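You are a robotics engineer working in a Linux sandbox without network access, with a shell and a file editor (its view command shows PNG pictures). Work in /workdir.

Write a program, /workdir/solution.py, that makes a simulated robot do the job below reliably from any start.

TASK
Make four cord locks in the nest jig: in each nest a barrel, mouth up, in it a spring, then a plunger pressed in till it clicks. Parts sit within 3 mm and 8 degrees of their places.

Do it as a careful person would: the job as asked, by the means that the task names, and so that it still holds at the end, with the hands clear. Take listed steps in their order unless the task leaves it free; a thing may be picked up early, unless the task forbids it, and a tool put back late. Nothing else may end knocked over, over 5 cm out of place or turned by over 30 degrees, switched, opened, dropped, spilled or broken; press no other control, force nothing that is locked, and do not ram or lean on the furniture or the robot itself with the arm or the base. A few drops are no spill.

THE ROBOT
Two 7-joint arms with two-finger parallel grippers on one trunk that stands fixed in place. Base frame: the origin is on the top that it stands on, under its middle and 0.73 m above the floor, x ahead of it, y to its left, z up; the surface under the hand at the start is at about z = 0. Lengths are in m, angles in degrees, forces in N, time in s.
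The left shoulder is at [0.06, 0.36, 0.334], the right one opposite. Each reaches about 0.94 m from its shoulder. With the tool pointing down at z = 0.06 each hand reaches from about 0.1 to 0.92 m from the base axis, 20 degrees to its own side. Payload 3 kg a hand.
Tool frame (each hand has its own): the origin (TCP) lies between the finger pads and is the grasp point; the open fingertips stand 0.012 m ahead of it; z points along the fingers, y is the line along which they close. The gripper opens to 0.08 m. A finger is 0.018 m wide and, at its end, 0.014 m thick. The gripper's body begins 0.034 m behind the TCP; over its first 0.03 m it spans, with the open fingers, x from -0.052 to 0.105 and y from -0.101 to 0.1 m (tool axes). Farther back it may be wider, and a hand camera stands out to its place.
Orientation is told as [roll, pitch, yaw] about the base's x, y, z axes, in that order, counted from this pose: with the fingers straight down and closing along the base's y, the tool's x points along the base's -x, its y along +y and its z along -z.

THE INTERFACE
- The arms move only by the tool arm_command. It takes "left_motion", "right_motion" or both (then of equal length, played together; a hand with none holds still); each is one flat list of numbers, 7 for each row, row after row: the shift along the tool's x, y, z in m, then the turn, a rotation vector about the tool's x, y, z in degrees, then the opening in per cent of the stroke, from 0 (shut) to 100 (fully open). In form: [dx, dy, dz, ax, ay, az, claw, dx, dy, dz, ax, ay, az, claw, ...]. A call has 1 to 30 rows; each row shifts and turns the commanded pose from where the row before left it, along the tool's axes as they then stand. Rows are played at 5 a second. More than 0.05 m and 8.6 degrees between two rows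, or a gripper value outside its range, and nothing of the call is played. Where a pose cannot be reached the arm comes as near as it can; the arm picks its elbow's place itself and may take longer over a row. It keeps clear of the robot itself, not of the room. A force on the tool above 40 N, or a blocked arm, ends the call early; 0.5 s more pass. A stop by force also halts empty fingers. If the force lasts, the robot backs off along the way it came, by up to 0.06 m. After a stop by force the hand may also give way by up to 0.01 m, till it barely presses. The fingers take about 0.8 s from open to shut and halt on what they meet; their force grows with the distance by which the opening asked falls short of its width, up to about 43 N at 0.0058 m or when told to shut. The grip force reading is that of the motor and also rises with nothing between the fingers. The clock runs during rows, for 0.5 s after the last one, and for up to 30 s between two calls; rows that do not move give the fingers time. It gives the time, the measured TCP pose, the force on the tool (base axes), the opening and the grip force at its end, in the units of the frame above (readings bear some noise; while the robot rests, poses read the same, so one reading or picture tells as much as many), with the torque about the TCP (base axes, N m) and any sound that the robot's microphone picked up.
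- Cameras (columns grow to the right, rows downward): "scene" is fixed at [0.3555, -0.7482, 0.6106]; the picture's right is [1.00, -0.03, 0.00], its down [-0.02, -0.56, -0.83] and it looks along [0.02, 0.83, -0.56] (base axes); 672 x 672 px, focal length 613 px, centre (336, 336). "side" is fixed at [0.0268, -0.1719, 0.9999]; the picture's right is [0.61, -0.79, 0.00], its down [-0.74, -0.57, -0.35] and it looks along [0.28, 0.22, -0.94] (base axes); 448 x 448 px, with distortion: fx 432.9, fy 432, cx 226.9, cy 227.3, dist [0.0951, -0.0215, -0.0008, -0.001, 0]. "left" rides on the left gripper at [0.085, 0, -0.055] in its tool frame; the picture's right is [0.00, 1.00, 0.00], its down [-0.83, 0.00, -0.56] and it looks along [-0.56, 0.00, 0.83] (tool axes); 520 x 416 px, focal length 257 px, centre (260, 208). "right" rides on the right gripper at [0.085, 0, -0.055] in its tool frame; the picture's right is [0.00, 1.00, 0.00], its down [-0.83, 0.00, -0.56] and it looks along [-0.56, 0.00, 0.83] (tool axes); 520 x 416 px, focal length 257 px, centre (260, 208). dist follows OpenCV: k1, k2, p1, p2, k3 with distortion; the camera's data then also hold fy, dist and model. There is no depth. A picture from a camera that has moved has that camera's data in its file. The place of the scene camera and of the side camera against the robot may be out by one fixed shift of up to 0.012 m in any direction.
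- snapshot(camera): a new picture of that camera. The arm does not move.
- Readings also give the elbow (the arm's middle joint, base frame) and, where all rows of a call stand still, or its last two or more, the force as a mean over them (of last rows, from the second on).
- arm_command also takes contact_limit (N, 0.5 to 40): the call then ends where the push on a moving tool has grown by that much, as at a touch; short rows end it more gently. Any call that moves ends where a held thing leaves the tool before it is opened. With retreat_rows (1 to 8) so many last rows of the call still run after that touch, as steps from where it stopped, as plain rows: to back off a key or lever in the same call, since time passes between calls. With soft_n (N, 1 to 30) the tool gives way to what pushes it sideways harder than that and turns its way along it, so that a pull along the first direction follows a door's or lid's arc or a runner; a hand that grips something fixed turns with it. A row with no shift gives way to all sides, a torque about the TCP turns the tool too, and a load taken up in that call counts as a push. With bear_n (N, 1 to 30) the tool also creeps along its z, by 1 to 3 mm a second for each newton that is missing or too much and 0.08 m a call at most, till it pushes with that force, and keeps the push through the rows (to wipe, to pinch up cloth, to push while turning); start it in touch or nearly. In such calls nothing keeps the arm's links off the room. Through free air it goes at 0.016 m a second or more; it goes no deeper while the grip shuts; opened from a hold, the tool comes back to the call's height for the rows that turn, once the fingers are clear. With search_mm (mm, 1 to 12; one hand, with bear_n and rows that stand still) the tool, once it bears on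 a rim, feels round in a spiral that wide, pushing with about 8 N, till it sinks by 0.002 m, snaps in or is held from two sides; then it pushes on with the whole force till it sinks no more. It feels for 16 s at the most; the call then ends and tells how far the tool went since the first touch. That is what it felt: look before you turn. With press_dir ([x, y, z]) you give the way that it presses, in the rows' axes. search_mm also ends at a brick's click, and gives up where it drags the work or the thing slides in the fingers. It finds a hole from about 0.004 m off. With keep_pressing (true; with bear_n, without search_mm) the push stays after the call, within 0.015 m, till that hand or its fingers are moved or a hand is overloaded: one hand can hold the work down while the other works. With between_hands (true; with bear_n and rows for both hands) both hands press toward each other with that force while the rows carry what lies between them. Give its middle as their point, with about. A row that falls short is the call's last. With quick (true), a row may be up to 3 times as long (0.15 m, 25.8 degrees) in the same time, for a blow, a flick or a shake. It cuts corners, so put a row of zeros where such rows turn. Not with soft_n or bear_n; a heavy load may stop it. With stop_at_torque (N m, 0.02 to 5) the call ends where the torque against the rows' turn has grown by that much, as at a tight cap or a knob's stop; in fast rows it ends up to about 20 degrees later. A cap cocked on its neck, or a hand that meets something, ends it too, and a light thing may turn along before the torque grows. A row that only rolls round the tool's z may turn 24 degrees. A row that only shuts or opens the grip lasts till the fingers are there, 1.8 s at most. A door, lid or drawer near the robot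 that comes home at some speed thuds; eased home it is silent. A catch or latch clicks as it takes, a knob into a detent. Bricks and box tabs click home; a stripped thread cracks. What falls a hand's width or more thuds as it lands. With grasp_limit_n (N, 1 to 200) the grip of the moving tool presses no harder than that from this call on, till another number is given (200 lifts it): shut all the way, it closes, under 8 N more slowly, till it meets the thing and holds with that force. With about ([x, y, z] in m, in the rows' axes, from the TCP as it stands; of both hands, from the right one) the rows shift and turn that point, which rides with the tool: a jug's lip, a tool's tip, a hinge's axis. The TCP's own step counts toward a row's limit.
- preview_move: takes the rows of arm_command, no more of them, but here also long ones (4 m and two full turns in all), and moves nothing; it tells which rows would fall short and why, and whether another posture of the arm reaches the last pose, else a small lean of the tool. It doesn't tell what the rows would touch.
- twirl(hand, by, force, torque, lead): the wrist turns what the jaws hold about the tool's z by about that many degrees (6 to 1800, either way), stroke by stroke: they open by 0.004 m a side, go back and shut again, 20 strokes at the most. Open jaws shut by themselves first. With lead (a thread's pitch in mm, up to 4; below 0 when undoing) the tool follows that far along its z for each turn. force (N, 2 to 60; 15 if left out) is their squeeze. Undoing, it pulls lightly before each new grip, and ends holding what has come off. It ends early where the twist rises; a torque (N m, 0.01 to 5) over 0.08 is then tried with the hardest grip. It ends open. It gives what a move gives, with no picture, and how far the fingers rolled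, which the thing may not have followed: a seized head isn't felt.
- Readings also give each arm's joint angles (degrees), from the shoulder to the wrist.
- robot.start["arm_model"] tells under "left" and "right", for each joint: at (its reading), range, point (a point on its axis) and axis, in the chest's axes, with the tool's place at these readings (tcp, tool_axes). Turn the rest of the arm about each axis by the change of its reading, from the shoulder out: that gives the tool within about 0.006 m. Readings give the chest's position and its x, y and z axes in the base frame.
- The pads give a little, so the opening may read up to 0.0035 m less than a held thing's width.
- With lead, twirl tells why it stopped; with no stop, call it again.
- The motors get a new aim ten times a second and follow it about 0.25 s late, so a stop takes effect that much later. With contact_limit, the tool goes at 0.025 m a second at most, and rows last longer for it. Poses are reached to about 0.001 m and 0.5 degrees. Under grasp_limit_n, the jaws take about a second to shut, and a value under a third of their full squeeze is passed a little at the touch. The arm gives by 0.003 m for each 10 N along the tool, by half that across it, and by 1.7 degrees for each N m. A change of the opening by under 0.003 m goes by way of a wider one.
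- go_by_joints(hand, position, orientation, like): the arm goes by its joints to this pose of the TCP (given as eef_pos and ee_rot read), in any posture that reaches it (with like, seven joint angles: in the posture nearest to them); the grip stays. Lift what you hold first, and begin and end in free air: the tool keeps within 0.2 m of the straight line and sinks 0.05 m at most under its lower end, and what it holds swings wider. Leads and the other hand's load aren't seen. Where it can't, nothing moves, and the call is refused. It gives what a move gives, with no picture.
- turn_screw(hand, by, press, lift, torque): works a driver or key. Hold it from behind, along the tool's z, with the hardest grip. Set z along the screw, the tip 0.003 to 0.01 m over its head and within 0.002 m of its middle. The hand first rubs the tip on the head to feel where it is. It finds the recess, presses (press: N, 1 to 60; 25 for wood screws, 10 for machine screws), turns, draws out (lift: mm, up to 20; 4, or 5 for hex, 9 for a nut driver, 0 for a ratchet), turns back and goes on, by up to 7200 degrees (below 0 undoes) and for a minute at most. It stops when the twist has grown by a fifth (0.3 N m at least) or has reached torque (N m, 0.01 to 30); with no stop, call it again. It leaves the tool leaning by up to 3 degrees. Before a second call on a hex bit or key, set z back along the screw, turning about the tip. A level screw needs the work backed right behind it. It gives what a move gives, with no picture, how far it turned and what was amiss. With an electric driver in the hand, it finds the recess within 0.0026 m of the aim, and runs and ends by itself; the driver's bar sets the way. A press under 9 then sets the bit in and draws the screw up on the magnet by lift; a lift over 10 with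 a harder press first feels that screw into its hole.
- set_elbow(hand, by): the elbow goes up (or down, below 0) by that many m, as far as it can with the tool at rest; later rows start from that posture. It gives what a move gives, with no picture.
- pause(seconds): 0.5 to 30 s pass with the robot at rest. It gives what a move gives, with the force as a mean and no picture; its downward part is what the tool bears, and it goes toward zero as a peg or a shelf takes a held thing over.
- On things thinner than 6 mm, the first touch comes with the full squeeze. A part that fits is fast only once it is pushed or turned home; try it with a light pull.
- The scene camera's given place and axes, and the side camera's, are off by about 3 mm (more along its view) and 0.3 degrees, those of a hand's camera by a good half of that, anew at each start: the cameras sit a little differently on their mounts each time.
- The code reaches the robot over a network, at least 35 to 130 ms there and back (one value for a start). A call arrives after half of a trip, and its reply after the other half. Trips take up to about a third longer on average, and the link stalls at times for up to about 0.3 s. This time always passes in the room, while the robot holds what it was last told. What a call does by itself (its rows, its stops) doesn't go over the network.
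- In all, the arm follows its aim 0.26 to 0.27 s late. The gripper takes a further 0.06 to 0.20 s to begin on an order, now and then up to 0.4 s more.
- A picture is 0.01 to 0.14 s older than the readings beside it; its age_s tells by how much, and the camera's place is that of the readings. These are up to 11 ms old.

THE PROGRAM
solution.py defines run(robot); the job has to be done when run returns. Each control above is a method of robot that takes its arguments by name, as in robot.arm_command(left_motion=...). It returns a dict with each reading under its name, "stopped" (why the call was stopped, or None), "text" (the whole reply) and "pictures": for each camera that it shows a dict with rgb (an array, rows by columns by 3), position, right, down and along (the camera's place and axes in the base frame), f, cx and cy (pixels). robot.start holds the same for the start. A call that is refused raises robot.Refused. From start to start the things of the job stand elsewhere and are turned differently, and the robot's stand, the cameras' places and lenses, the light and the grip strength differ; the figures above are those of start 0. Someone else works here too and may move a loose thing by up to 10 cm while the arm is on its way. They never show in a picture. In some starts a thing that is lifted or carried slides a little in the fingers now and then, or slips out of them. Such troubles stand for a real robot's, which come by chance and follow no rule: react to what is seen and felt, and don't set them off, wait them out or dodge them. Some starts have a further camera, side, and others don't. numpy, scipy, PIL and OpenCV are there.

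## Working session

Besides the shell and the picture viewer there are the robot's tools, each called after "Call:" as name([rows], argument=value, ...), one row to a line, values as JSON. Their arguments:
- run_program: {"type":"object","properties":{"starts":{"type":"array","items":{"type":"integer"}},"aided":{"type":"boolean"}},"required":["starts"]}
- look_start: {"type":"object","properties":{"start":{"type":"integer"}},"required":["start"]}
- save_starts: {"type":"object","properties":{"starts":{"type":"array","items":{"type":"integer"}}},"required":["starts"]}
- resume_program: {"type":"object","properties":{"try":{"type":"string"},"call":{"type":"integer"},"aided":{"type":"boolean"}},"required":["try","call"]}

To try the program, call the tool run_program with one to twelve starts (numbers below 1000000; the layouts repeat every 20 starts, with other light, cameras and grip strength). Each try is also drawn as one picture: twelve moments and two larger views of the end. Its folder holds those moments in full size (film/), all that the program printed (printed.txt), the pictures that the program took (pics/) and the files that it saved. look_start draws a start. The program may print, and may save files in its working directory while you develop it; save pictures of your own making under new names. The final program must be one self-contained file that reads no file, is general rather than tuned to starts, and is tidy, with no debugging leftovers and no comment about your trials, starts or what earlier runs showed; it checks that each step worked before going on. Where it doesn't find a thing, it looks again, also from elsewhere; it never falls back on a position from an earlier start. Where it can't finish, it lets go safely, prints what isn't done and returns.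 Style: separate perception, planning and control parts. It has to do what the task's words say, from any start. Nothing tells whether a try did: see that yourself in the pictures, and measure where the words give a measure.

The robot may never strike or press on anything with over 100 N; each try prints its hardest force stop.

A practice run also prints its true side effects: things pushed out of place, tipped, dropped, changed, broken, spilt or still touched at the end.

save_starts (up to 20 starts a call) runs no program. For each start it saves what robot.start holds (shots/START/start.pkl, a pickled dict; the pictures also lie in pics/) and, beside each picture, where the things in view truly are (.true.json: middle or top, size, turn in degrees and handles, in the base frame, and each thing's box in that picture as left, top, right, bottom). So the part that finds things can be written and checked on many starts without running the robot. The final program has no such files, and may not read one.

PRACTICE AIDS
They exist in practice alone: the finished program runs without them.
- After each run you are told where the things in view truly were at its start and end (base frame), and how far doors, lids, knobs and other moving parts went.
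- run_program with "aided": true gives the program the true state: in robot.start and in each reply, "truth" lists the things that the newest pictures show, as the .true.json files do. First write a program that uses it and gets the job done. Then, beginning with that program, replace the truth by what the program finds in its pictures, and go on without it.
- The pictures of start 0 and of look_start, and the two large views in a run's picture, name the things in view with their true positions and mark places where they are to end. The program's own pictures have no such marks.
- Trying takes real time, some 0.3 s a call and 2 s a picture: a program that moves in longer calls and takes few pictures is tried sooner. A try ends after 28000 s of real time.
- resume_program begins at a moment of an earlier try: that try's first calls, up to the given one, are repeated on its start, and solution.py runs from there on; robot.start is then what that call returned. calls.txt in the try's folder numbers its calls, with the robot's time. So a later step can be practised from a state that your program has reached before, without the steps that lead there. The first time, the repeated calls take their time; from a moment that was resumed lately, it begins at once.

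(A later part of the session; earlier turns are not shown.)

View /workdir/v/a.png

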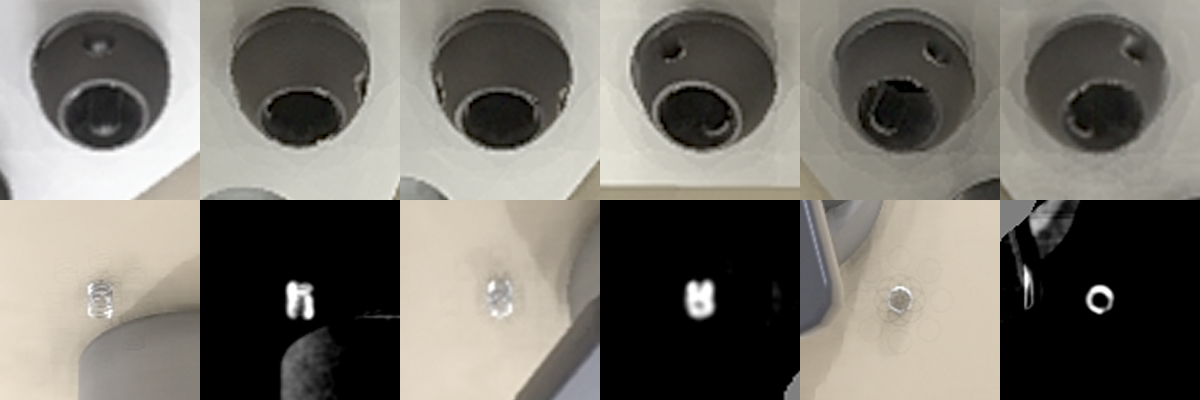

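```bash
cd /workdir && wc -l src/*.py dev/spy.py && cat src/00_head.py src/10_view.py src/11_jig.py
```

```text
   92 src/00_head.py
  230 src/10_view.py
  102 src/11_jig.py
  232 src/12_parts.py
  117 src/13_scene.py
  100 src/14_close.py
  109 src/20_kin.py
   84 src/21_space.py
  204 src/22_plan.py
  123 src/23_grasp.py
   79 src/24_task.py
  120 src/30_arm.py
  315 src/31_job.py
   72 dev/spy.py
 1979 total
"""Assembles four cord locks (barrel, spring, plunger) in the nest jig.

The file has four parts: geometry, perception, planning and control.
Lengths are in m and forces in N. Angles are in degrees, except for joint angles (radians).
"""
import itertools
import re
from contextlib import suppress
from dataclasses import dataclass, field, replace
from functools import cache, cached_property

import cv2
import numpy as np
from scipy import ndimage
from scipy.optimize import least_squares
from scipy.spatial.transform import Rotation

# ======================================================================================
# Geometry
# ======================================================================================

UP = np.array([0.0, 0.0, 1.0])
TOOL_DOWN = np.diag([-1.0, 1.0, -1.0])
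STROKE = 0.08
FINGER_TIP = 0.012
FINGER_HALF_WIDTH = 0.009


def unit(v):
    return v / np.linalg.norm(v, axis=-1, keepdims=True)


def angle_between(a, b):
    return np.degrees(np.arccos(np.clip(np.dot(a, b), -1.0, 1.0)))


def apart(a, b):
    """Horizontal distance between two points."""
    return np.hypot(a[0] - b[0], a[1] - b[1])


@dataclass(frozen=True, eq=False)
class Pose:
    """A frame: its origin p, and its axes as the columns of R."""
    p: np.ndarray
    R: np.ndarray

    @staticmethod
    def from_reading(position, roll_pitch_yaw):
        turn = Rotation.from_euler("xyz", roll_pitch_yaw, degrees=True).as_matrix()
        return Pose(np.array(position, float), turn @ TOOL_DOWN)

    @staticmethod
    def leaning(position, yaw, lean):
        """A tool pose with level jaws; a positive lean raises the camera's side."""
        return Pose.from_reading(position, [0.0, lean, yaw])

    def roll_pitch_yaw(self):
        return Rotation.from_matrix(self.R @ TOOL_DOWN).as_euler("xyz", degrees=True)

    def outward(self, points):
        return np.asarray(points) @ self.R.T + self.p

    def inward(self, points):
        return (np.asarray(points) - self.p) @ self.R

    def shifted(self, by):
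        return Pose(self.p + by, self.R)


def circle(count):
    angles = np.arange(count) * 2 * np.pi / count
    return np.column_stack([np.cos(angles), np.sin(angles), 0 * angles])


def direction(tilt, heading):
    tilt, heading = np.radians([tilt, heading])
    return np.array([np.sin(tilt) * np.cos(heading), np.sin(tilt) * np.sin(heading), np.cos(tilt)])


def box_corners(xs, ys, zs):
    return np.array(list(itertools.product(xs, ys, zs)))


def finger_hulls(opening):
    """Corners of the convex pieces of both fingers, in the tool frame."""
    # Cross sections from the tip back: z, half width, inner face and outer face.
    sections = [(FINGER_TIP, 0.009, 0.0, 0.0142), (-0.007, 0.009, 0.0, 0.0155),
                (-0.024, 0.0105, 0.004, 0.0265), (-0.036, 0.0105, 0.004, 0.0265)]
    cuts = [box_corners((-w, w), (inner, outer), (z,)) + [0, opening / 2, 0]
            for z, w, inner, outer in sections]
    return [np.vstack(pair) * [1, side, 1] for pair in zip(cuts, cuts[1:]) for side in (1, -1)]


# ======================================================================================
# Perception
# ======================================================================================

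BENCH_X, BENCH_Y = (-0.05, 0.75), (-0.62, 0.58)
CELL = 0.002
GRID_SHAPE = tuple(round((b - a) / CELL) for a, b in (BENCH_X, BENCH_Y))


def bench_grid(z, cell=CELL):
    """Points of a level grid over the bench: rows run along x, columns along y."""
    xs, ys = (np.arange(round((b - a) / cell)) * cell + a for a, b in (BENCH_X, BENCH_Y))
    return np.stack(np.broadcast_arrays(xs[:, None], ys, z), -1).astype(np.float32)


def cells_of(points):
    """The points' indices in an array over the bench's grid."""
    cells = np.round((np.asarray(points)[..., :2] - [BENCH_X[0], BENCH_Y[0]]) / CELL).astype(int)
    return tuple(np.clip(cells[..., k], 0, GRID_SHAPE[k] - 1) for k in (0, 1))


def footprint(corners):
    """The cells of the bench's grid under a convex thing."""
    cells = (corners[:, 1::-1] - [BENCH_Y[0], BENCH_X[0]]) / CELL
    outline = cv2.convexHull(np.int32(cells * 16))
    return cv2.fillConvexPoly(np.zeros(GRID_SHAPE, np.uint8), outline, 1, shift=4) > 0


def disc(radius):
    size = 2 * int(round(radius)) + 1
    return cv2.getStructuringElement(cv2.MORPH_ELLIPSE, (size, size))


def blur(image, sigma):
    return cv2.GaussianBlur(image.astype(np.float32), (0, 0), sigma)


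def distance_to(mask):
    return cv2.distanceTransform(np.uint8(~mask), cv2.DIST_L2, 5).clip(0, 1e4)


def sample(image, pixels):
    """Values of an image at a two-dimensional array of (column, row) pairs; 0 outside it."""
    return cv2.remap(np.ascontiguousarray(image, np.float32), np.float32(pixels), None,
                     cv2.INTER_LINEAR)


@dataclass
class Camera:
    """What is learnt about a hand's camera.

    The rows of error are the offset of the arm's readings (base axes), and the shift and the
    turn of the camera on its mount (camera axes).
    """
    error: np.ndarray = field(default_factory=lambda: np.zeros((3, 3)))
    bench_hue: np.ndarray = field(default_factory=lambda: np.zeros(2))
    bench_grey: float = 160.0


@dataclass(frozen=True, eq=False)
class View:
    """A picture of a hand's camera, with the tool's state and the low things known to be there."""
    picture: dict
    camera: Camera
    reading: Pose
    opening: float
    low_things: tuple = ()

    @property
    def tool(self):
        return self.reading.shifted(self.camera.error[0])

    @cached_property
    def stated(self):
        axes = np.column_stack([self.picture[name] for name in ("right", "down", "along")])
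        return Pose(np.array(self.picture["position"]), axes)

    @property
    def eye(self):
        offset, shift, turn = self.camera.error
        return Pose(self.stated.outward(shift) + offset, self.stated.R @ cv2.Rodrigues(turn)[0])

    @property
    def focal(self):
        return self.picture["f"]

    @cached_property
    def middle(self):
        return np.array([self.picture["cx"], self.picture["cy"]]) - 0.5

    def project(self, points):
        local = self.eye.inward(points)
        pixels = local[..., :2] * (self.focal / np.maximum(local[..., 2:], 1e-3)) + self.middle
        return np.clip(pixels, -5000, 5000)

    def on_level(self, pixels, z):
        """The points at height z that show at these pixels."""
        eye, flat = self.eye, (pixels - self.middle) / self.focal
        rays = np.column_stack([flat, np.ones(len(flat))]) @ eye.R.T
        return eye.p + rays * (z - eye.p[2]) / np.minimum(rays[:, 2:], -1e-3)

    def pixel_size(self, point):
        return np.linalg.norm(point - self.stated.p) / self.focal

    def span(self, width):
        """About how many pixels a width on the bench spans; always an odd number."""
        return int(width * self.focal / (self.stated.p[2] - 0.015)) | 1

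    def stencil(self, hulls, grow=0):
        """The pixels covered by convex things, each given by its corners."""
        mask = np.zeros(self.picture["rgb"].shape[:2], np.uint8)
        for corners in hulls:
            if self.eye.inward(corners)[:, 2].max() > 0.02:
                outline = cv2.convexHull(self.project(corners).round().astype(np.int32))
                cv2.fillConvexPoly(mask, outline, 1)
        return cv2.dilate(mask, disc(grow)) > 0

    def look_up(self, image, points, mask=None):
        """Values of an image at a two-dimensional array of points; NaN where they are not seen."""
        pixels = self.project(points)
        values = sample(image, pixels)
        values[sample(self.clear if mask is None else mask, pixels) < 0.99] = np.nan
        return values

    @cached_property
    def clear(self):
        """Where the own fingers do not block the picture."""
        fingers = [self.tool.outward(hull) for hull in finger_hulls(self.opening)]
        return ~self.stencil(fingers, grow=3 if self.camera.error.any() else 9)

    @cached_property
    def bare(self):
        """Where the bench's own colour shows, lit or in shade, which is a little warmer."""
        shade = np.clip(np.log(self.camera.bench_grey / (self.grey + 1)), -0.2, 0.6)
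        coldness, level = blur(self.coldness + 0.11 * shade, 0.8), 0.0
        plain = (coldness > -0.14) & (self.hue[..., 1] < 0.15)
        for _ in range(4):
            bare = plain & (coldness < level + 0.05)
            share, total = (cv2.blur(np.float32(x), (71, 71)) for x in (bare, bare * coldness))
            level = np.maximum(total, 0) / (share + 0.1)
        return cv2.morphologyEx(np.uint8(bare), cv2.MORPH_OPEN, disc(2)) > 0

    def large_things(self, fringe=0.0):
        """Where things much wider than any part show, less a fringe of that width."""
        cores = distance_to(self.bare | self.stencil(self.low_things)) > self.span(0.03)
        return distance_to(cores) <= self.span(0.03 - fringe) + 1

    @cached_property
    def unobstructed(self):
        """Where a part could show; it may stand in front of a large thing's fringe."""
        return self.clear & ~self.large_things(fringe=0.018)

    @property
    def grey(self):
        return blur(self.picture["rgb"], 0.5).mean(2)

    @cached_property
    def raw_hue(self):
        """Log ratios of blue to green and of red to green, which shade hardly changes."""
        red, green, blue = cv2.split(np.log(blur(self.picture["rgb"], 0.8) + 4))
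        return cv2.merge([blue - green, red - green])

    @property
    def hue(self):
        return self.raw_hue - np.float32(self.camera.bench_hue)

    @property
    def coldness(self):
        """How much nearer to grey than the bench each pixel is; wood and the tray lie below 0."""
        return self.hue @ np.float32([1, -0.5])

    @property
    def tone(self):
        """Log brightness, lowered where the colour is neutral: black plastic has a sheen."""
        red = blur(self.picture["rgb"][..., 0], 0.6)
        return np.log(red + 4) - 2 * np.clip(self.hue[..., 0], 0, 0.2)

    def hollows(self, image, width):
        """How far an image lies below its surroundings, in spots narrower than width."""
        window = np.ones((self.span(width),) * 2)
        return cv2.morphologyEx(cv2.medianBlur(image, 5), cv2.MORPH_CLOSE, window) - image

    @cached_property
    def darkness(self):
        return self.hollows(self.tone, 0.046)

    @property
    def plastic(self):
        """Evidence of black plastic, from -1 to 1."""
        return np.clip((self.darkness - 0.8) / 0.35, -1, 1)

    @property
    def bore(self):
        """Evidence of a barrel's bore, from -1 to 1."""
        return np.clip((self.darkness - 1.9) / 0.5, -1, 1)

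    @cached_property
    def wire(self):
        """Evidence of bright steel wire, from -1 to 1."""
        cold = self.hollows(-self.coldness, 0.02)
        dim = self.hollows(np.log(blur(self.picture["rgb"][..., 2], 1.0) + 4), 0.03)
        return np.clip(np.minimum((cold - 0.085) / 0.06, (0.5 - dim) / 0.15), -1, 1)


def median_of_views(layers, least=1):
    """The median over views, leaving out NaN; 0 where fewer than least views see a point."""
    layers = np.stack(layers, -1)
    layers.sort(-1)
    count = np.isfinite(layers).sum(-1)
    lower, upper = (np.take_along_axis(layers, index[..., None], -1)[..., 0]
                    for index in (np.maximum(count - 1, 0) // 2, count // 2))
    return np.where(count >= least, (lower + upper) / 2, np.float32(0))


def learn_bench_colour(camera, views):
    """Takes the prevailing colour of the ground in front of the robot for the bench's."""
    ground = bench_grid(0.0, 0.01)
    ground = ground[None, (np.abs(ground[..., 0] - 0.24) < 0.16) & (np.abs(ground[..., 1]) < 0.3)]
    colours = [view.look_up(np.dstack([view.raw_hue, view.grey]), ground)[0]
               for view in views if view.camera is camera]
    *camera.bench_hue, camera.bench_grey = np.nanmedian(np.vstack(colours), 0)


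def views_of(spot, views, most=5):
    """The nearest views that show a spot."""
    around = spot + 0.012 * circle(8)[None]
    showing = [view for view in views if sample(view.unobstructed, view.project(around)).mean() > 0.7]
    return sorted(showing, key=lambda view: view.pixel_size(spot))[:most]


# ---- The jig, and the cameras' mounting errors ----------------------------------------

JIG_TOP, JIG_FLANGE_TOP, NEST_FLOOR = 0.017, 0.011, 0.008
JIG_HALF_WIDTH, JIG_HALF_LENGTH, JIG_FLANGE_END = 0.029, 0.0925, 0.117
NEST_RADIUS = 0.0133
NEST_OFFSETS = 0.045 * (np.arange(4) - 1.5)


@dataclass(frozen=True)
class Jig:
    x: float
    y: float
    yaw: float

    @property
    def frame(self):
        turn = Rotation.from_euler("z", self.yaw, degrees=True).as_matrix()
        return Pose(np.array([self.x, self.y, 0.0]), turn)

    def nests(self, z=JIG_TOP):
        return self.frame.outward([[0, offset, z] for offset in NEST_OFFSETS])

    def hulls(self):
        sides = (-JIG_HALF_WIDTH, JIG_HALF_WIDTH)
        return [self.frame.outward(box_corners(sides, (-end, end), (0, top)))
                for end, top in ((JIG_FLANGE_END, JIG_FLANGE_TOP), (JIG_HALF_LENGTH, JIG_TOP))]


def find_jig(views):
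    """The grey block with four pits in a row, to within a few mm; None if there is none."""
    cell = 0.003
    grid = bench_grid(JIG_TOP, cell)
    steel = median_of_views([v.look_up(np.clip(v.hue[..., 0] / 0.15, 0, 1), grid) for v in views], 2)
    light = median_of_views([v.look_up(np.log(v.grey + 4), grid) for v in views])
    pits = np.clip(cv2.morphologyEx(light, cv2.MORPH_CLOSE, disc(0.018 / cell)) - light, 0, 0.3) / 0.3
    reach = np.arange(-42, 43) * cell
    around = np.stack(np.broadcast_arrays(reach[:, None], reach, 0), -1)

    def contrast(image, inside, outside):
        return cv2.filter2D(image, -1, np.float32(inside / inside.sum() - outside / outside.sum()))

    best, jig = 0.2, None
    for yaw in range(-90, 90, 3):
        across, along, _ = np.abs(Jig(0, 0, yaw).frame.inward(around)).transpose(2, 0, 1)
        off_nest = np.hypot(across, np.abs(along[..., None] - NEST_OFFSETS).min(-1)) - NEST_RADIUS
        off_block = np.maximum(across - JIG_HALF_WIDTH, along - JIG_FLANGE_END)
        score = (np.maximum(contrast(steel, off_block < 0, np.abs(off_block - 0.006) < 0.005), 0)
                 * contrast(pits, off_nest < 0, (off_nest > 0) & (off_block < -0.005)))
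        if score.max() > best:
            best = score.max()
            jig = Jig(*grid[np.unravel_index(score.argmax(), score.shape)][:2].tolist(), yaw)
    return jig


def peak_places(profiles):
    """The place of each profile's maximum, to a fraction of a sample."""
    picks = np.clip(profiles.argmax(1), 1, profiles.shape[1] - 2)
    before, at, after = (profiles[np.arange(len(picks)), picks + d] for d in (-1, 0, 1))
    bend = np.minimum(before - 2 * at + after, -1e-9)
    return picks + np.clip(0.5 * (before - after) / bend, -1, 1)


def rim_pixels(view, centre, radius, window):
    """Pixels on the edge of a level, round hole that is darker than its rim."""
    step, spokes = 0.0002, circle(40)
    radii = radius + np.arange(-window, window, step)
    profiles = view.look_up(view.grey, centre + spokes[:, None] * radii[:, None])
    slopes = ndimage.gaussian_filter1d(np.nan_to_num(profiles), 0.5 * view.pixel_size(centre) / step,
                                       axis=1, order=1)
    found = radii[0] + step * peak_places(slopes)
    return view.project(centre + spokes * found[:, None])[np.isfinite(profiles).all(1)]


def calibrate(views, jig):
    """Fits the cameras' errors and the jig's place to the nests' rims in close views.

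    Returns the jig and the median misfit in pixels.
    """
    cameras = list({id(view.camera): view.camera for view in views}.values())
    usual = np.tile(np.repeat([0.001, 0.0002, 0.002, np.radians(0.2)], [2, 1, 3, 3]), len(cameras))

    def misfits(values):
        for camera, error in zip(cameras, values[3:].reshape(-1, 3, 3)):
            camera.error = error.copy()
        nests = Jig(*values[:3]).nests()
        errors = [np.tile(0.1 * values[3:] / usual, 50)]
        for view, pixels in zip(views, rims):
            off = np.linalg.norm(view.on_level(pixels, JIG_TOP)[:, None] - nests, axis=2).min(1)
            errors.append((off - NEST_RADIUS) / view.pixel_size(jig.frame.p))
        return np.concatenate(errors)

    best = np.r_[jig.x, jig.y, jig.yaw, np.ravel([camera.error for camera in cameras])]
    for window in (0.007, 0.004, 0.002):
        rims = [np.vstack([rim_pixels(view, nest, NEST_RADIUS, window) for nest in jig.nests()])
                for view in views]
        best = least_squares(misfits, best, loss="cauchy", f_scale=150 * window,
                             x_scale=np.r_[0.001, 0.001, 1.0, usual]).x
        jig = Jig(*best[:3])
        left = np.median(np.abs(misfits(best)))
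    return jig, left
```

```bash
cd /workdir && cat src/12_parts.py src/13_scene.py
```

```text
# ---- The parts ------------------------------------------------------------------------

@dataclass(frozen=True)
class Shape:
    """A solid of revolution made of convex pieces, each a list of (radius, height) circles."""
    name: str
    pieces: tuple

    @cached_property
    def height(self):
        return self.pieces[-1][-1][1]

    @cached_property
    def radius(self):
        return max(radius for piece in self.pieces for radius, _ in piece)

    @cached_property
    def hulls(self):
        return [np.vstack([radius * RING + (height - self.height / 2) * UP
                           for radius, height in piece]) for piece in self.pieces]


RING = circle(20)
BARREL = Shape("barrel", (((0.0083, 0), (0.011, 0.0035), (0.0127, 0.009), (0.0127, 0.0125),
                           (0.0103, 0.019), (0.008, 0.023)),))
SPRING = Shape("spring", (((0.005, 0), (0.005, 0.014)),))
PLUNGER = Shape("plunger", (((0.0047, 0), (0.0057, 0.0015), (0.0057, 0.012)),
                            ((0.0088, 0.012), (0.0088, 0.018), (0.008, 0.019))))
THUMB_NUT = Shape("thumb nut", (((0.015, 0), (0.015, 0.015)),))
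BORE_RADIUS = 0.007


@dataclass(frozen=True, eq=False)
class Part:
    """A part's place. Its axis points from foot to head; score and quality rate the match."""
    shape: Shape
    centre: np.ndarray
    axis: np.ndarray
    score: float = 0.0
    quality: float = 0.0

    @staticmethod
    def standing(shape, foot):
        return Part(shape, foot + shape.height / 2 * UP, UP)

    @cached_property
    def frame(self):
        side = unit(np.cross(self.axis, UP if abs(self.axis[2]) < 0.9 else [1.0, 0, 0]))
        return Pose(self.centre, np.column_stack([side, np.cross(self.axis, side), self.axis]))

    @cached_property
    def hulls(self):
        return [self.frame.outward(hull) for hull in self.shape.hulls]

    @property
    def points(self):
        return np.vstack(self.hulls)

    @property
    def tilt(self):
        return angle_between(self.axis, UP)

    @property
    def convincing(self):
        return self.quality > (0.2 if self.shape is SPRING else 0.5)

    def at(self, height):
        """The point of the axis at a height above the part's foot."""
        return self.centre + (height - self.shape.height / 2) * self.axis

    def seen_from(self, pose):
        return replace(self, centre=pose.inward(self.centre), axis=self.axis @ pose.R)

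    def carried_by(self, pose):
        return replace(self, centre=pose.outward(self.centre), axis=pose.R @ self.axis)

    def faces(self, eye):
        """The outlines that show from a point, as sets of corners, the farthest first."""
        ahead = (eye - self.centre) @ self.axis > 0
        if self.shape is BARREL:
            mouth = self.frame.outward(BORE_RADIUS * RING + BARREL.height / 2 * UP)
            return self.hulls + ([mouth] if (eye - mouth[0]) @ self.axis > 0 else [])
        return [face for hull in self.hulls[::1 if ahead else -1]
                for face in (hull, hull[-len(RING):] if ahead else hull[:len(RING)])]


RESTING_AXES = [UP, -UP] + [direction(90, heading) for heading in range(0, 360, 45)]
SPRING_AXES = [UP] + RESTING_AXES[2:6]
EDGE_WORTH = 0.002
SLANTED_AXES = [direction(tilt, heading) for tilt in (30, 60, 135) for heading in range(20, 360, 45)]


def edge_directions(image, faint):
    """Vectors at twice each edge's angle, about 1 long where its slope is well above faint."""
    down, right = np.gradient(image)
    energy = right ** 2 + down ** 2
    scale = (energy + blur(energy, 2.0)) / 2 + faint ** 2
    return (right ** 2 - down ** 2) / scale, 2 * right * down / scale


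def drawn_edges(covers):
    """The edges of faces that are drawn one over another."""
    drawing = np.zeros_like(covers[0])
    for shade, cover in zip((1, 2, -1, 1), covers):
        drawing += cover * (shade - drawing)
    return edge_directions(drawing, 0.3)


def correlate(terms):
    return sum(cv2.filter2D(np.float32(evidence), -1, template, borderType=cv2.BORDER_CONSTANT)
               for evidence, template in terms)


class Patch:
    """The evidence in one view round one spot, against which outlines are matched."""

    def __init__(self, view, spot, usable, nests=()):
        self.view, self.eye = view, view.eye
        self.pixel = float(self.eye.inward(spot)[2] / view.focal)
        half = int(0.036 / self.pixel)
        self.corner = view.project(spot).round() - half
        steps = np.arange(2 * half + 1)
        self.pixels = np.dstack(np.meshgrid(steps, steps)) + self.corner
        self.usable = sample(usable, self.pixels)
        self.in_nest = sample(view.stencil([nest + NEST_RADIUS * RING for nest in nests]), self.pixels)

    def cut(self, image):
        return sample(image, self.pixels) * self.usable

    @cached_property
    def plastic(self):
        """A nest is dark by itself, so darkness tells little there."""
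        return np.minimum(self.cut(self.view.plastic), 1 - 0.8 * self.in_nest)

    @cached_property
    def edges(self):
        off_rims = 1 - cv2.morphologyEx(self.in_nest, cv2.MORPH_GRADIENT, disc(2))
        light = blur(np.log(sample(self.view.grey, self.pixels) + 10), 0.7)
        weight = cv2.erode(self.usable, disc(1)) * off_rims * (EDGE_WORTH / self.pixel)
        return [layer * weight for layer in edge_directions(light, 0.025)]

    @cached_property
    def bore(self):
        return self.cut(self.view.bore)

    @cached_property
    def wire(self):
        return self.cut(self.view.wire)

    @property
    def thin_lines(self):
        light, bar = np.log(sample(self.view.grey, self.pixels) + 30), np.ones((7, 1))
        return blur(cv2.morphologyEx(light, cv2.MORPH_CLOSE, bar)
                    - cv2.morphologyEx(light, cv2.MORPH_OPEN, bar), 1.2)

    def covers(self, part):
        """The share of each pixel that each of a part's faces covers, with its centre in the middle."""
        fine, middle = 4, self.view.project(part.centre)
        outlines = [self.view.project(face) - middle for face in part.faces(self.eye.p)]
        half = int(np.abs(np.vstack(outlines)).max()) + 3
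        size, covers = 2 * half + 1, []
        for outline in outlines:
            canvas = np.zeros((size * fine, size * fine), np.uint8)
            corners = np.round(((outline + half + 0.5) * fine - 0.5) * 16).astype(np.int32)
            cv2.fillConvexPoly(canvas, cv2.convexHull(corners), 255, shift=4)
            covers.append(cv2.resize(canvas, (size, size), interpolation=cv2.INTER_AREA))
        return np.float32(covers) / 255

    def scores(self, part):
        """The evidence (m2) that a part covers, for each pixel as its centre; and its seen area."""
        covers = self.covers(part)
        outline = covers.max(0)
        if part.shape is SPRING:
            terms = [(self.wire, outline)]
        else:
            terms = [(self.plastic, outline), *zip(self.edges, drawn_edges(covers))]
            terms += [(self.bore, mouth) for mouth in covers[1:] if part.shape is BARREL]
        middle = self.view.project(part.centre) - self.corner
        seen = (cv2.getRectSubPix(self.usable, outline.shape, middle.tolist()) * outline).sum()
        return correlate(terms) * self.pixel ** 2, seen * self.pixel ** 2

    def outline_quality(self, part):
        """How well a part's edges alone match, within a few pixels of its place."""
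        covers = self.covers(part)
        scores = cv2.dilate(correlate(zip(self.edges, drawn_edges(covers))), disc(0.0015 / self.pixel))
        middle = self.view.project(part.centre) - self.corner
        return sample(scores, middle[None, None]).item() / covers.max(0).sum()


class Matcher:
    """Fits parts to what several views show round one spot."""
    LATTICE = box_corners(*[np.linspace(-1, 1, 7)] * 3)

    def __init__(self, views, spot, ground=None, others=()):
        ignore = [hull for other in others for hull in other.hulls]
        self.spot, self.ground = spot, ground
        nests = ground.jig.nests() if ground else ()
        self.patches = [Patch(view, spot, view.unobstructed & ~view.stencil(ignore, grow=2), nests)
                        for view in views]
        self.weights = np.array([1 / patch.pixel for patch in self.patches])
        self.weights /= self.weights.sum()

    def place(self, part, reach):
        """Shifts a part, by about reach at most, to where it matches best and rests on the ground."""
        maps, areas = zip(*(patch.scores(part) for patch in self.patches))
        centre, limits = part.centre, (-1, 1)
        for zoom in (1, 4, 16):
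            if self.ground and zoom < 16:
                limits = self.ground.resting_heights(replace(part, centre=centre))
            trials = np.r_[centre[:2], np.clip(centre[2], *limits)] + self.LATTICE * reach / zoom
            trials[:, 2] = np.clip(trials[:, 2], *limits)
            scores = self.weights @ [
                cv2.remap(scores, np.float32(patch.view.project(trials[None]) - patch.corner), None,
                          cv2.INTER_LANCZOS4)[0] for patch, scores in zip(self.patches, maps)]
            centre = trials[scores.argmax()]
        area = max(self.weights @ areas, part.shape.radius ** 2)
        return Part(part.shape, centre, part.axis, scores.max(), scores.max() / area)

    def best(self, shapes, axes, centre=None, reach=0.006):
        centre = self.spot if centre is None else centre
        return max((self.place(Part(shape, centre, axis), reach) for shape in shapes for axis in axes),
                   key=lambda part: part.score)

    def refine(self, part):
        """Turns and shifts a part to the nearest best match."""
        part = self.place(part, 0.002)
        for step in np.radians([16, 10, 6, 3]):
            axes = unit(part.axis + step * circle(5) @ part.frame.R.T)
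            part = max(part, self.best([part.shape], axes, part.centre, 0.002), key=lambda p: p.score)
        return part


# ---- What else stands on the bench ----------------------------------------------------

FLAT_TOP, TRAY_FLOOR, TRAY_RIM_WIDTH, HOLDER_HOLE_FLOOR = 0.011, 0.004, 0.009, 0.006
TALLEST = 0.28


def find_flats(views):
    """The corners of the red tray and of the wooden holder, by name."""
    grid = bench_grid(FLAT_TOP - 0.003)
    blue, red = median_of_views([view.look_up(view.hue, grid) for view in views], 2).transpose(2, 0, 1)
    flats = {}
    for name, mask in (("tray", red > 0.4), ("holder", (red > 0.1) & (blue < -0.11))):
        labels, count = ndimage.label(cv2.morphologyEx(np.uint8(mask), cv2.MORPH_OPEN, disc(3)))
        for label in range(1, count + 1):
            box = cv2.minAreaRect(grid[labels == label][:, :2].copy())
            if 0.07 < min(box[1]) < 0.125 and 0.13 < max(box[1]) < 0.185:
                flats[name] = np.array([[*xy, z] for xy in cv2.boxPoints(box) for z in (0, FLAT_TOP)])
    return flats


class Ground:
    """The surfaces on which parts rest: the bench, the jig, the tray and the holder."""

    def __init__(self, jig, flats):
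        self.jig, self.flats = jig, flats
        flanges, block = (footprint(hull) for hull in jig.hulls())
        self.heights = np.zeros(block.shape, np.float32)
        for corners in flats.values():
            self.heights[footprint(corners)] = FLAT_TOP
        if "tray" in flats:
            floor = cv2.erode(np.uint8(footprint(flats["tray"])), disc(TRAY_RIM_WIDTH / CELL))
            self.heights[floor > 0] = TRAY_FLOOR
        self.heights[flanges], self.heights[block] = JIG_FLANGE_TOP, JIG_TOP
        for nest in jig.nests():
            self.heights[footprint(nest + (NEST_RADIUS - CELL) * RING)] = NEST_FLOOR
        hollowed = np.where(flanges & ~block, np.float32(0.003), self.heights)
        if "holder" in flats:
            hollowed[footprint(flats["holder"])] = HOLDER_HOLE_FLOOR
        self.bounds = cv2.erode(hollowed, disc(3)), cv2.dilate(self.heights, disc(1))

    @property
    def hulls(self):
        return (*self.jig.hulls(), *self.flats.values())

    def resting_heights(self, part):
        """The lowest and the highest that a part's centre can be when it rests where it is."""
        points = part.points
        cells = cells_of(points)
        return [part.centre[2] + (bound[cells] - points[:, 2]).max() for bound in self.bounds]


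def likely_spots(views, images, levels, size, least):
    """Spots of about that size where most views agree on the evidence, the likeliest first."""
    grids = np.array([bench_grid(z, size / 2) for z in levels])
    votes = np.array([blur(median_of_views([view.look_up(image, grid, view.unobstructed)
                                            for view, image in zip(views, images)], 2), 1.3)
                      for grid in grids])
    top = votes.max(0)
    peaks = (votes == cv2.dilate(top, disc(4))) & (votes > least)
    return grids[peaks][np.argsort(-votes[peaks])][:30].astype(float)


def find_parts(views, ground, placed):
    """The loose parts, and the thumb nuts that look like them."""
    found = []

    def consider(spot, shapes, axes):
        others, showing = placed + found, views_of(spot, views)
        if len(showing) < 2 or any(np.linalg.norm(spot - p.centre) < p.shape.radius for p in others):
            return
        matcher = Matcher(showing, spot, ground, others)
        part = max((matcher.best([shape], [UP] if shape is THUMB_NUT else axes) for shape in shapes),
                   key=lambda p: p.score)
        if part.convincing:
            found.append(part)

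    def without(view, image, hulls):
        return np.where(view.stencil(hulls, grow=2), np.float32(-0.2), image)

    hulls = [hull for part in placed for hull in part.hulls]
    images = [without(view, view.plastic, hulls) for view in views]
    for spot in likely_spots(views, images, (0.011, 0.02, 0.03, 0.04), 0.006, 0.1):
        consider(spot, (BARREL, PLUNGER, THUMB_NUT), RESTING_AXES)
    hulls += [hull for part in found for hull in part.hulls]
    images = [without(view, view.wire, hulls) for view in views]
    for spot in likely_spots(views, images, (0.007, 0.014, 0.021), 0.004, 0.1):
        consider(spot, (SPRING,), SPRING_AXES)
    return found


def carve_heights(views, parts):
    """An upper bound on the height of the clutter, for each cell of the bench's grid.

    A point is free where views see the bench, or a known low thing, through it.
    """
    hulls = [hull for part in parts for hull in part.hulls]
    masks = []
    for view in views:
        unknown = ~(view.bare | view.stencil([*view.low_things, *hulls], grow=3))
        masks.append(np.dstack([view.bare, unknown, unknown & ~view.large_things()]))
    heights, standing = 0.0, True
    for z in np.arange(0.01, TALLEST, 0.01):
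        grid = bench_grid(z, 2 * CELL) + np.float32([CELL / 2, CELL / 2, 0])
        looks = np.array([view.look_up(mask, grid) for view, mask in zip(views, masks)])
        seen = np.isfinite(looks[..., 0]).sum(0)
        bare, unknown, narrow = (looks > [0.8, 0.2, 0.2]).sum(0).transpose(2, 0, 1)
        standing &= unknown >= 0.8 * seen
        if z < 0.12:
            # Shiny things mirror the bench in their sides and show only their tops.
            standing |= (narrow >= 3) & (bare <= 0.2 * unknown) & (unknown >= 0.5 * seen)
        heights = np.where(standing, z + 0.005, heights)
    # Lone spikes are noise; notches in a tall thing are places where one sees under an overhang.
    heights = ndimage.grey_opening(np.float32(heights), 2)
    bridged = ndimage.grey_closing(heights, (15, 3))
    return np.where(bridged > 0.12, bridged, heights).repeat(2, 0).repeat(2, 1)
```

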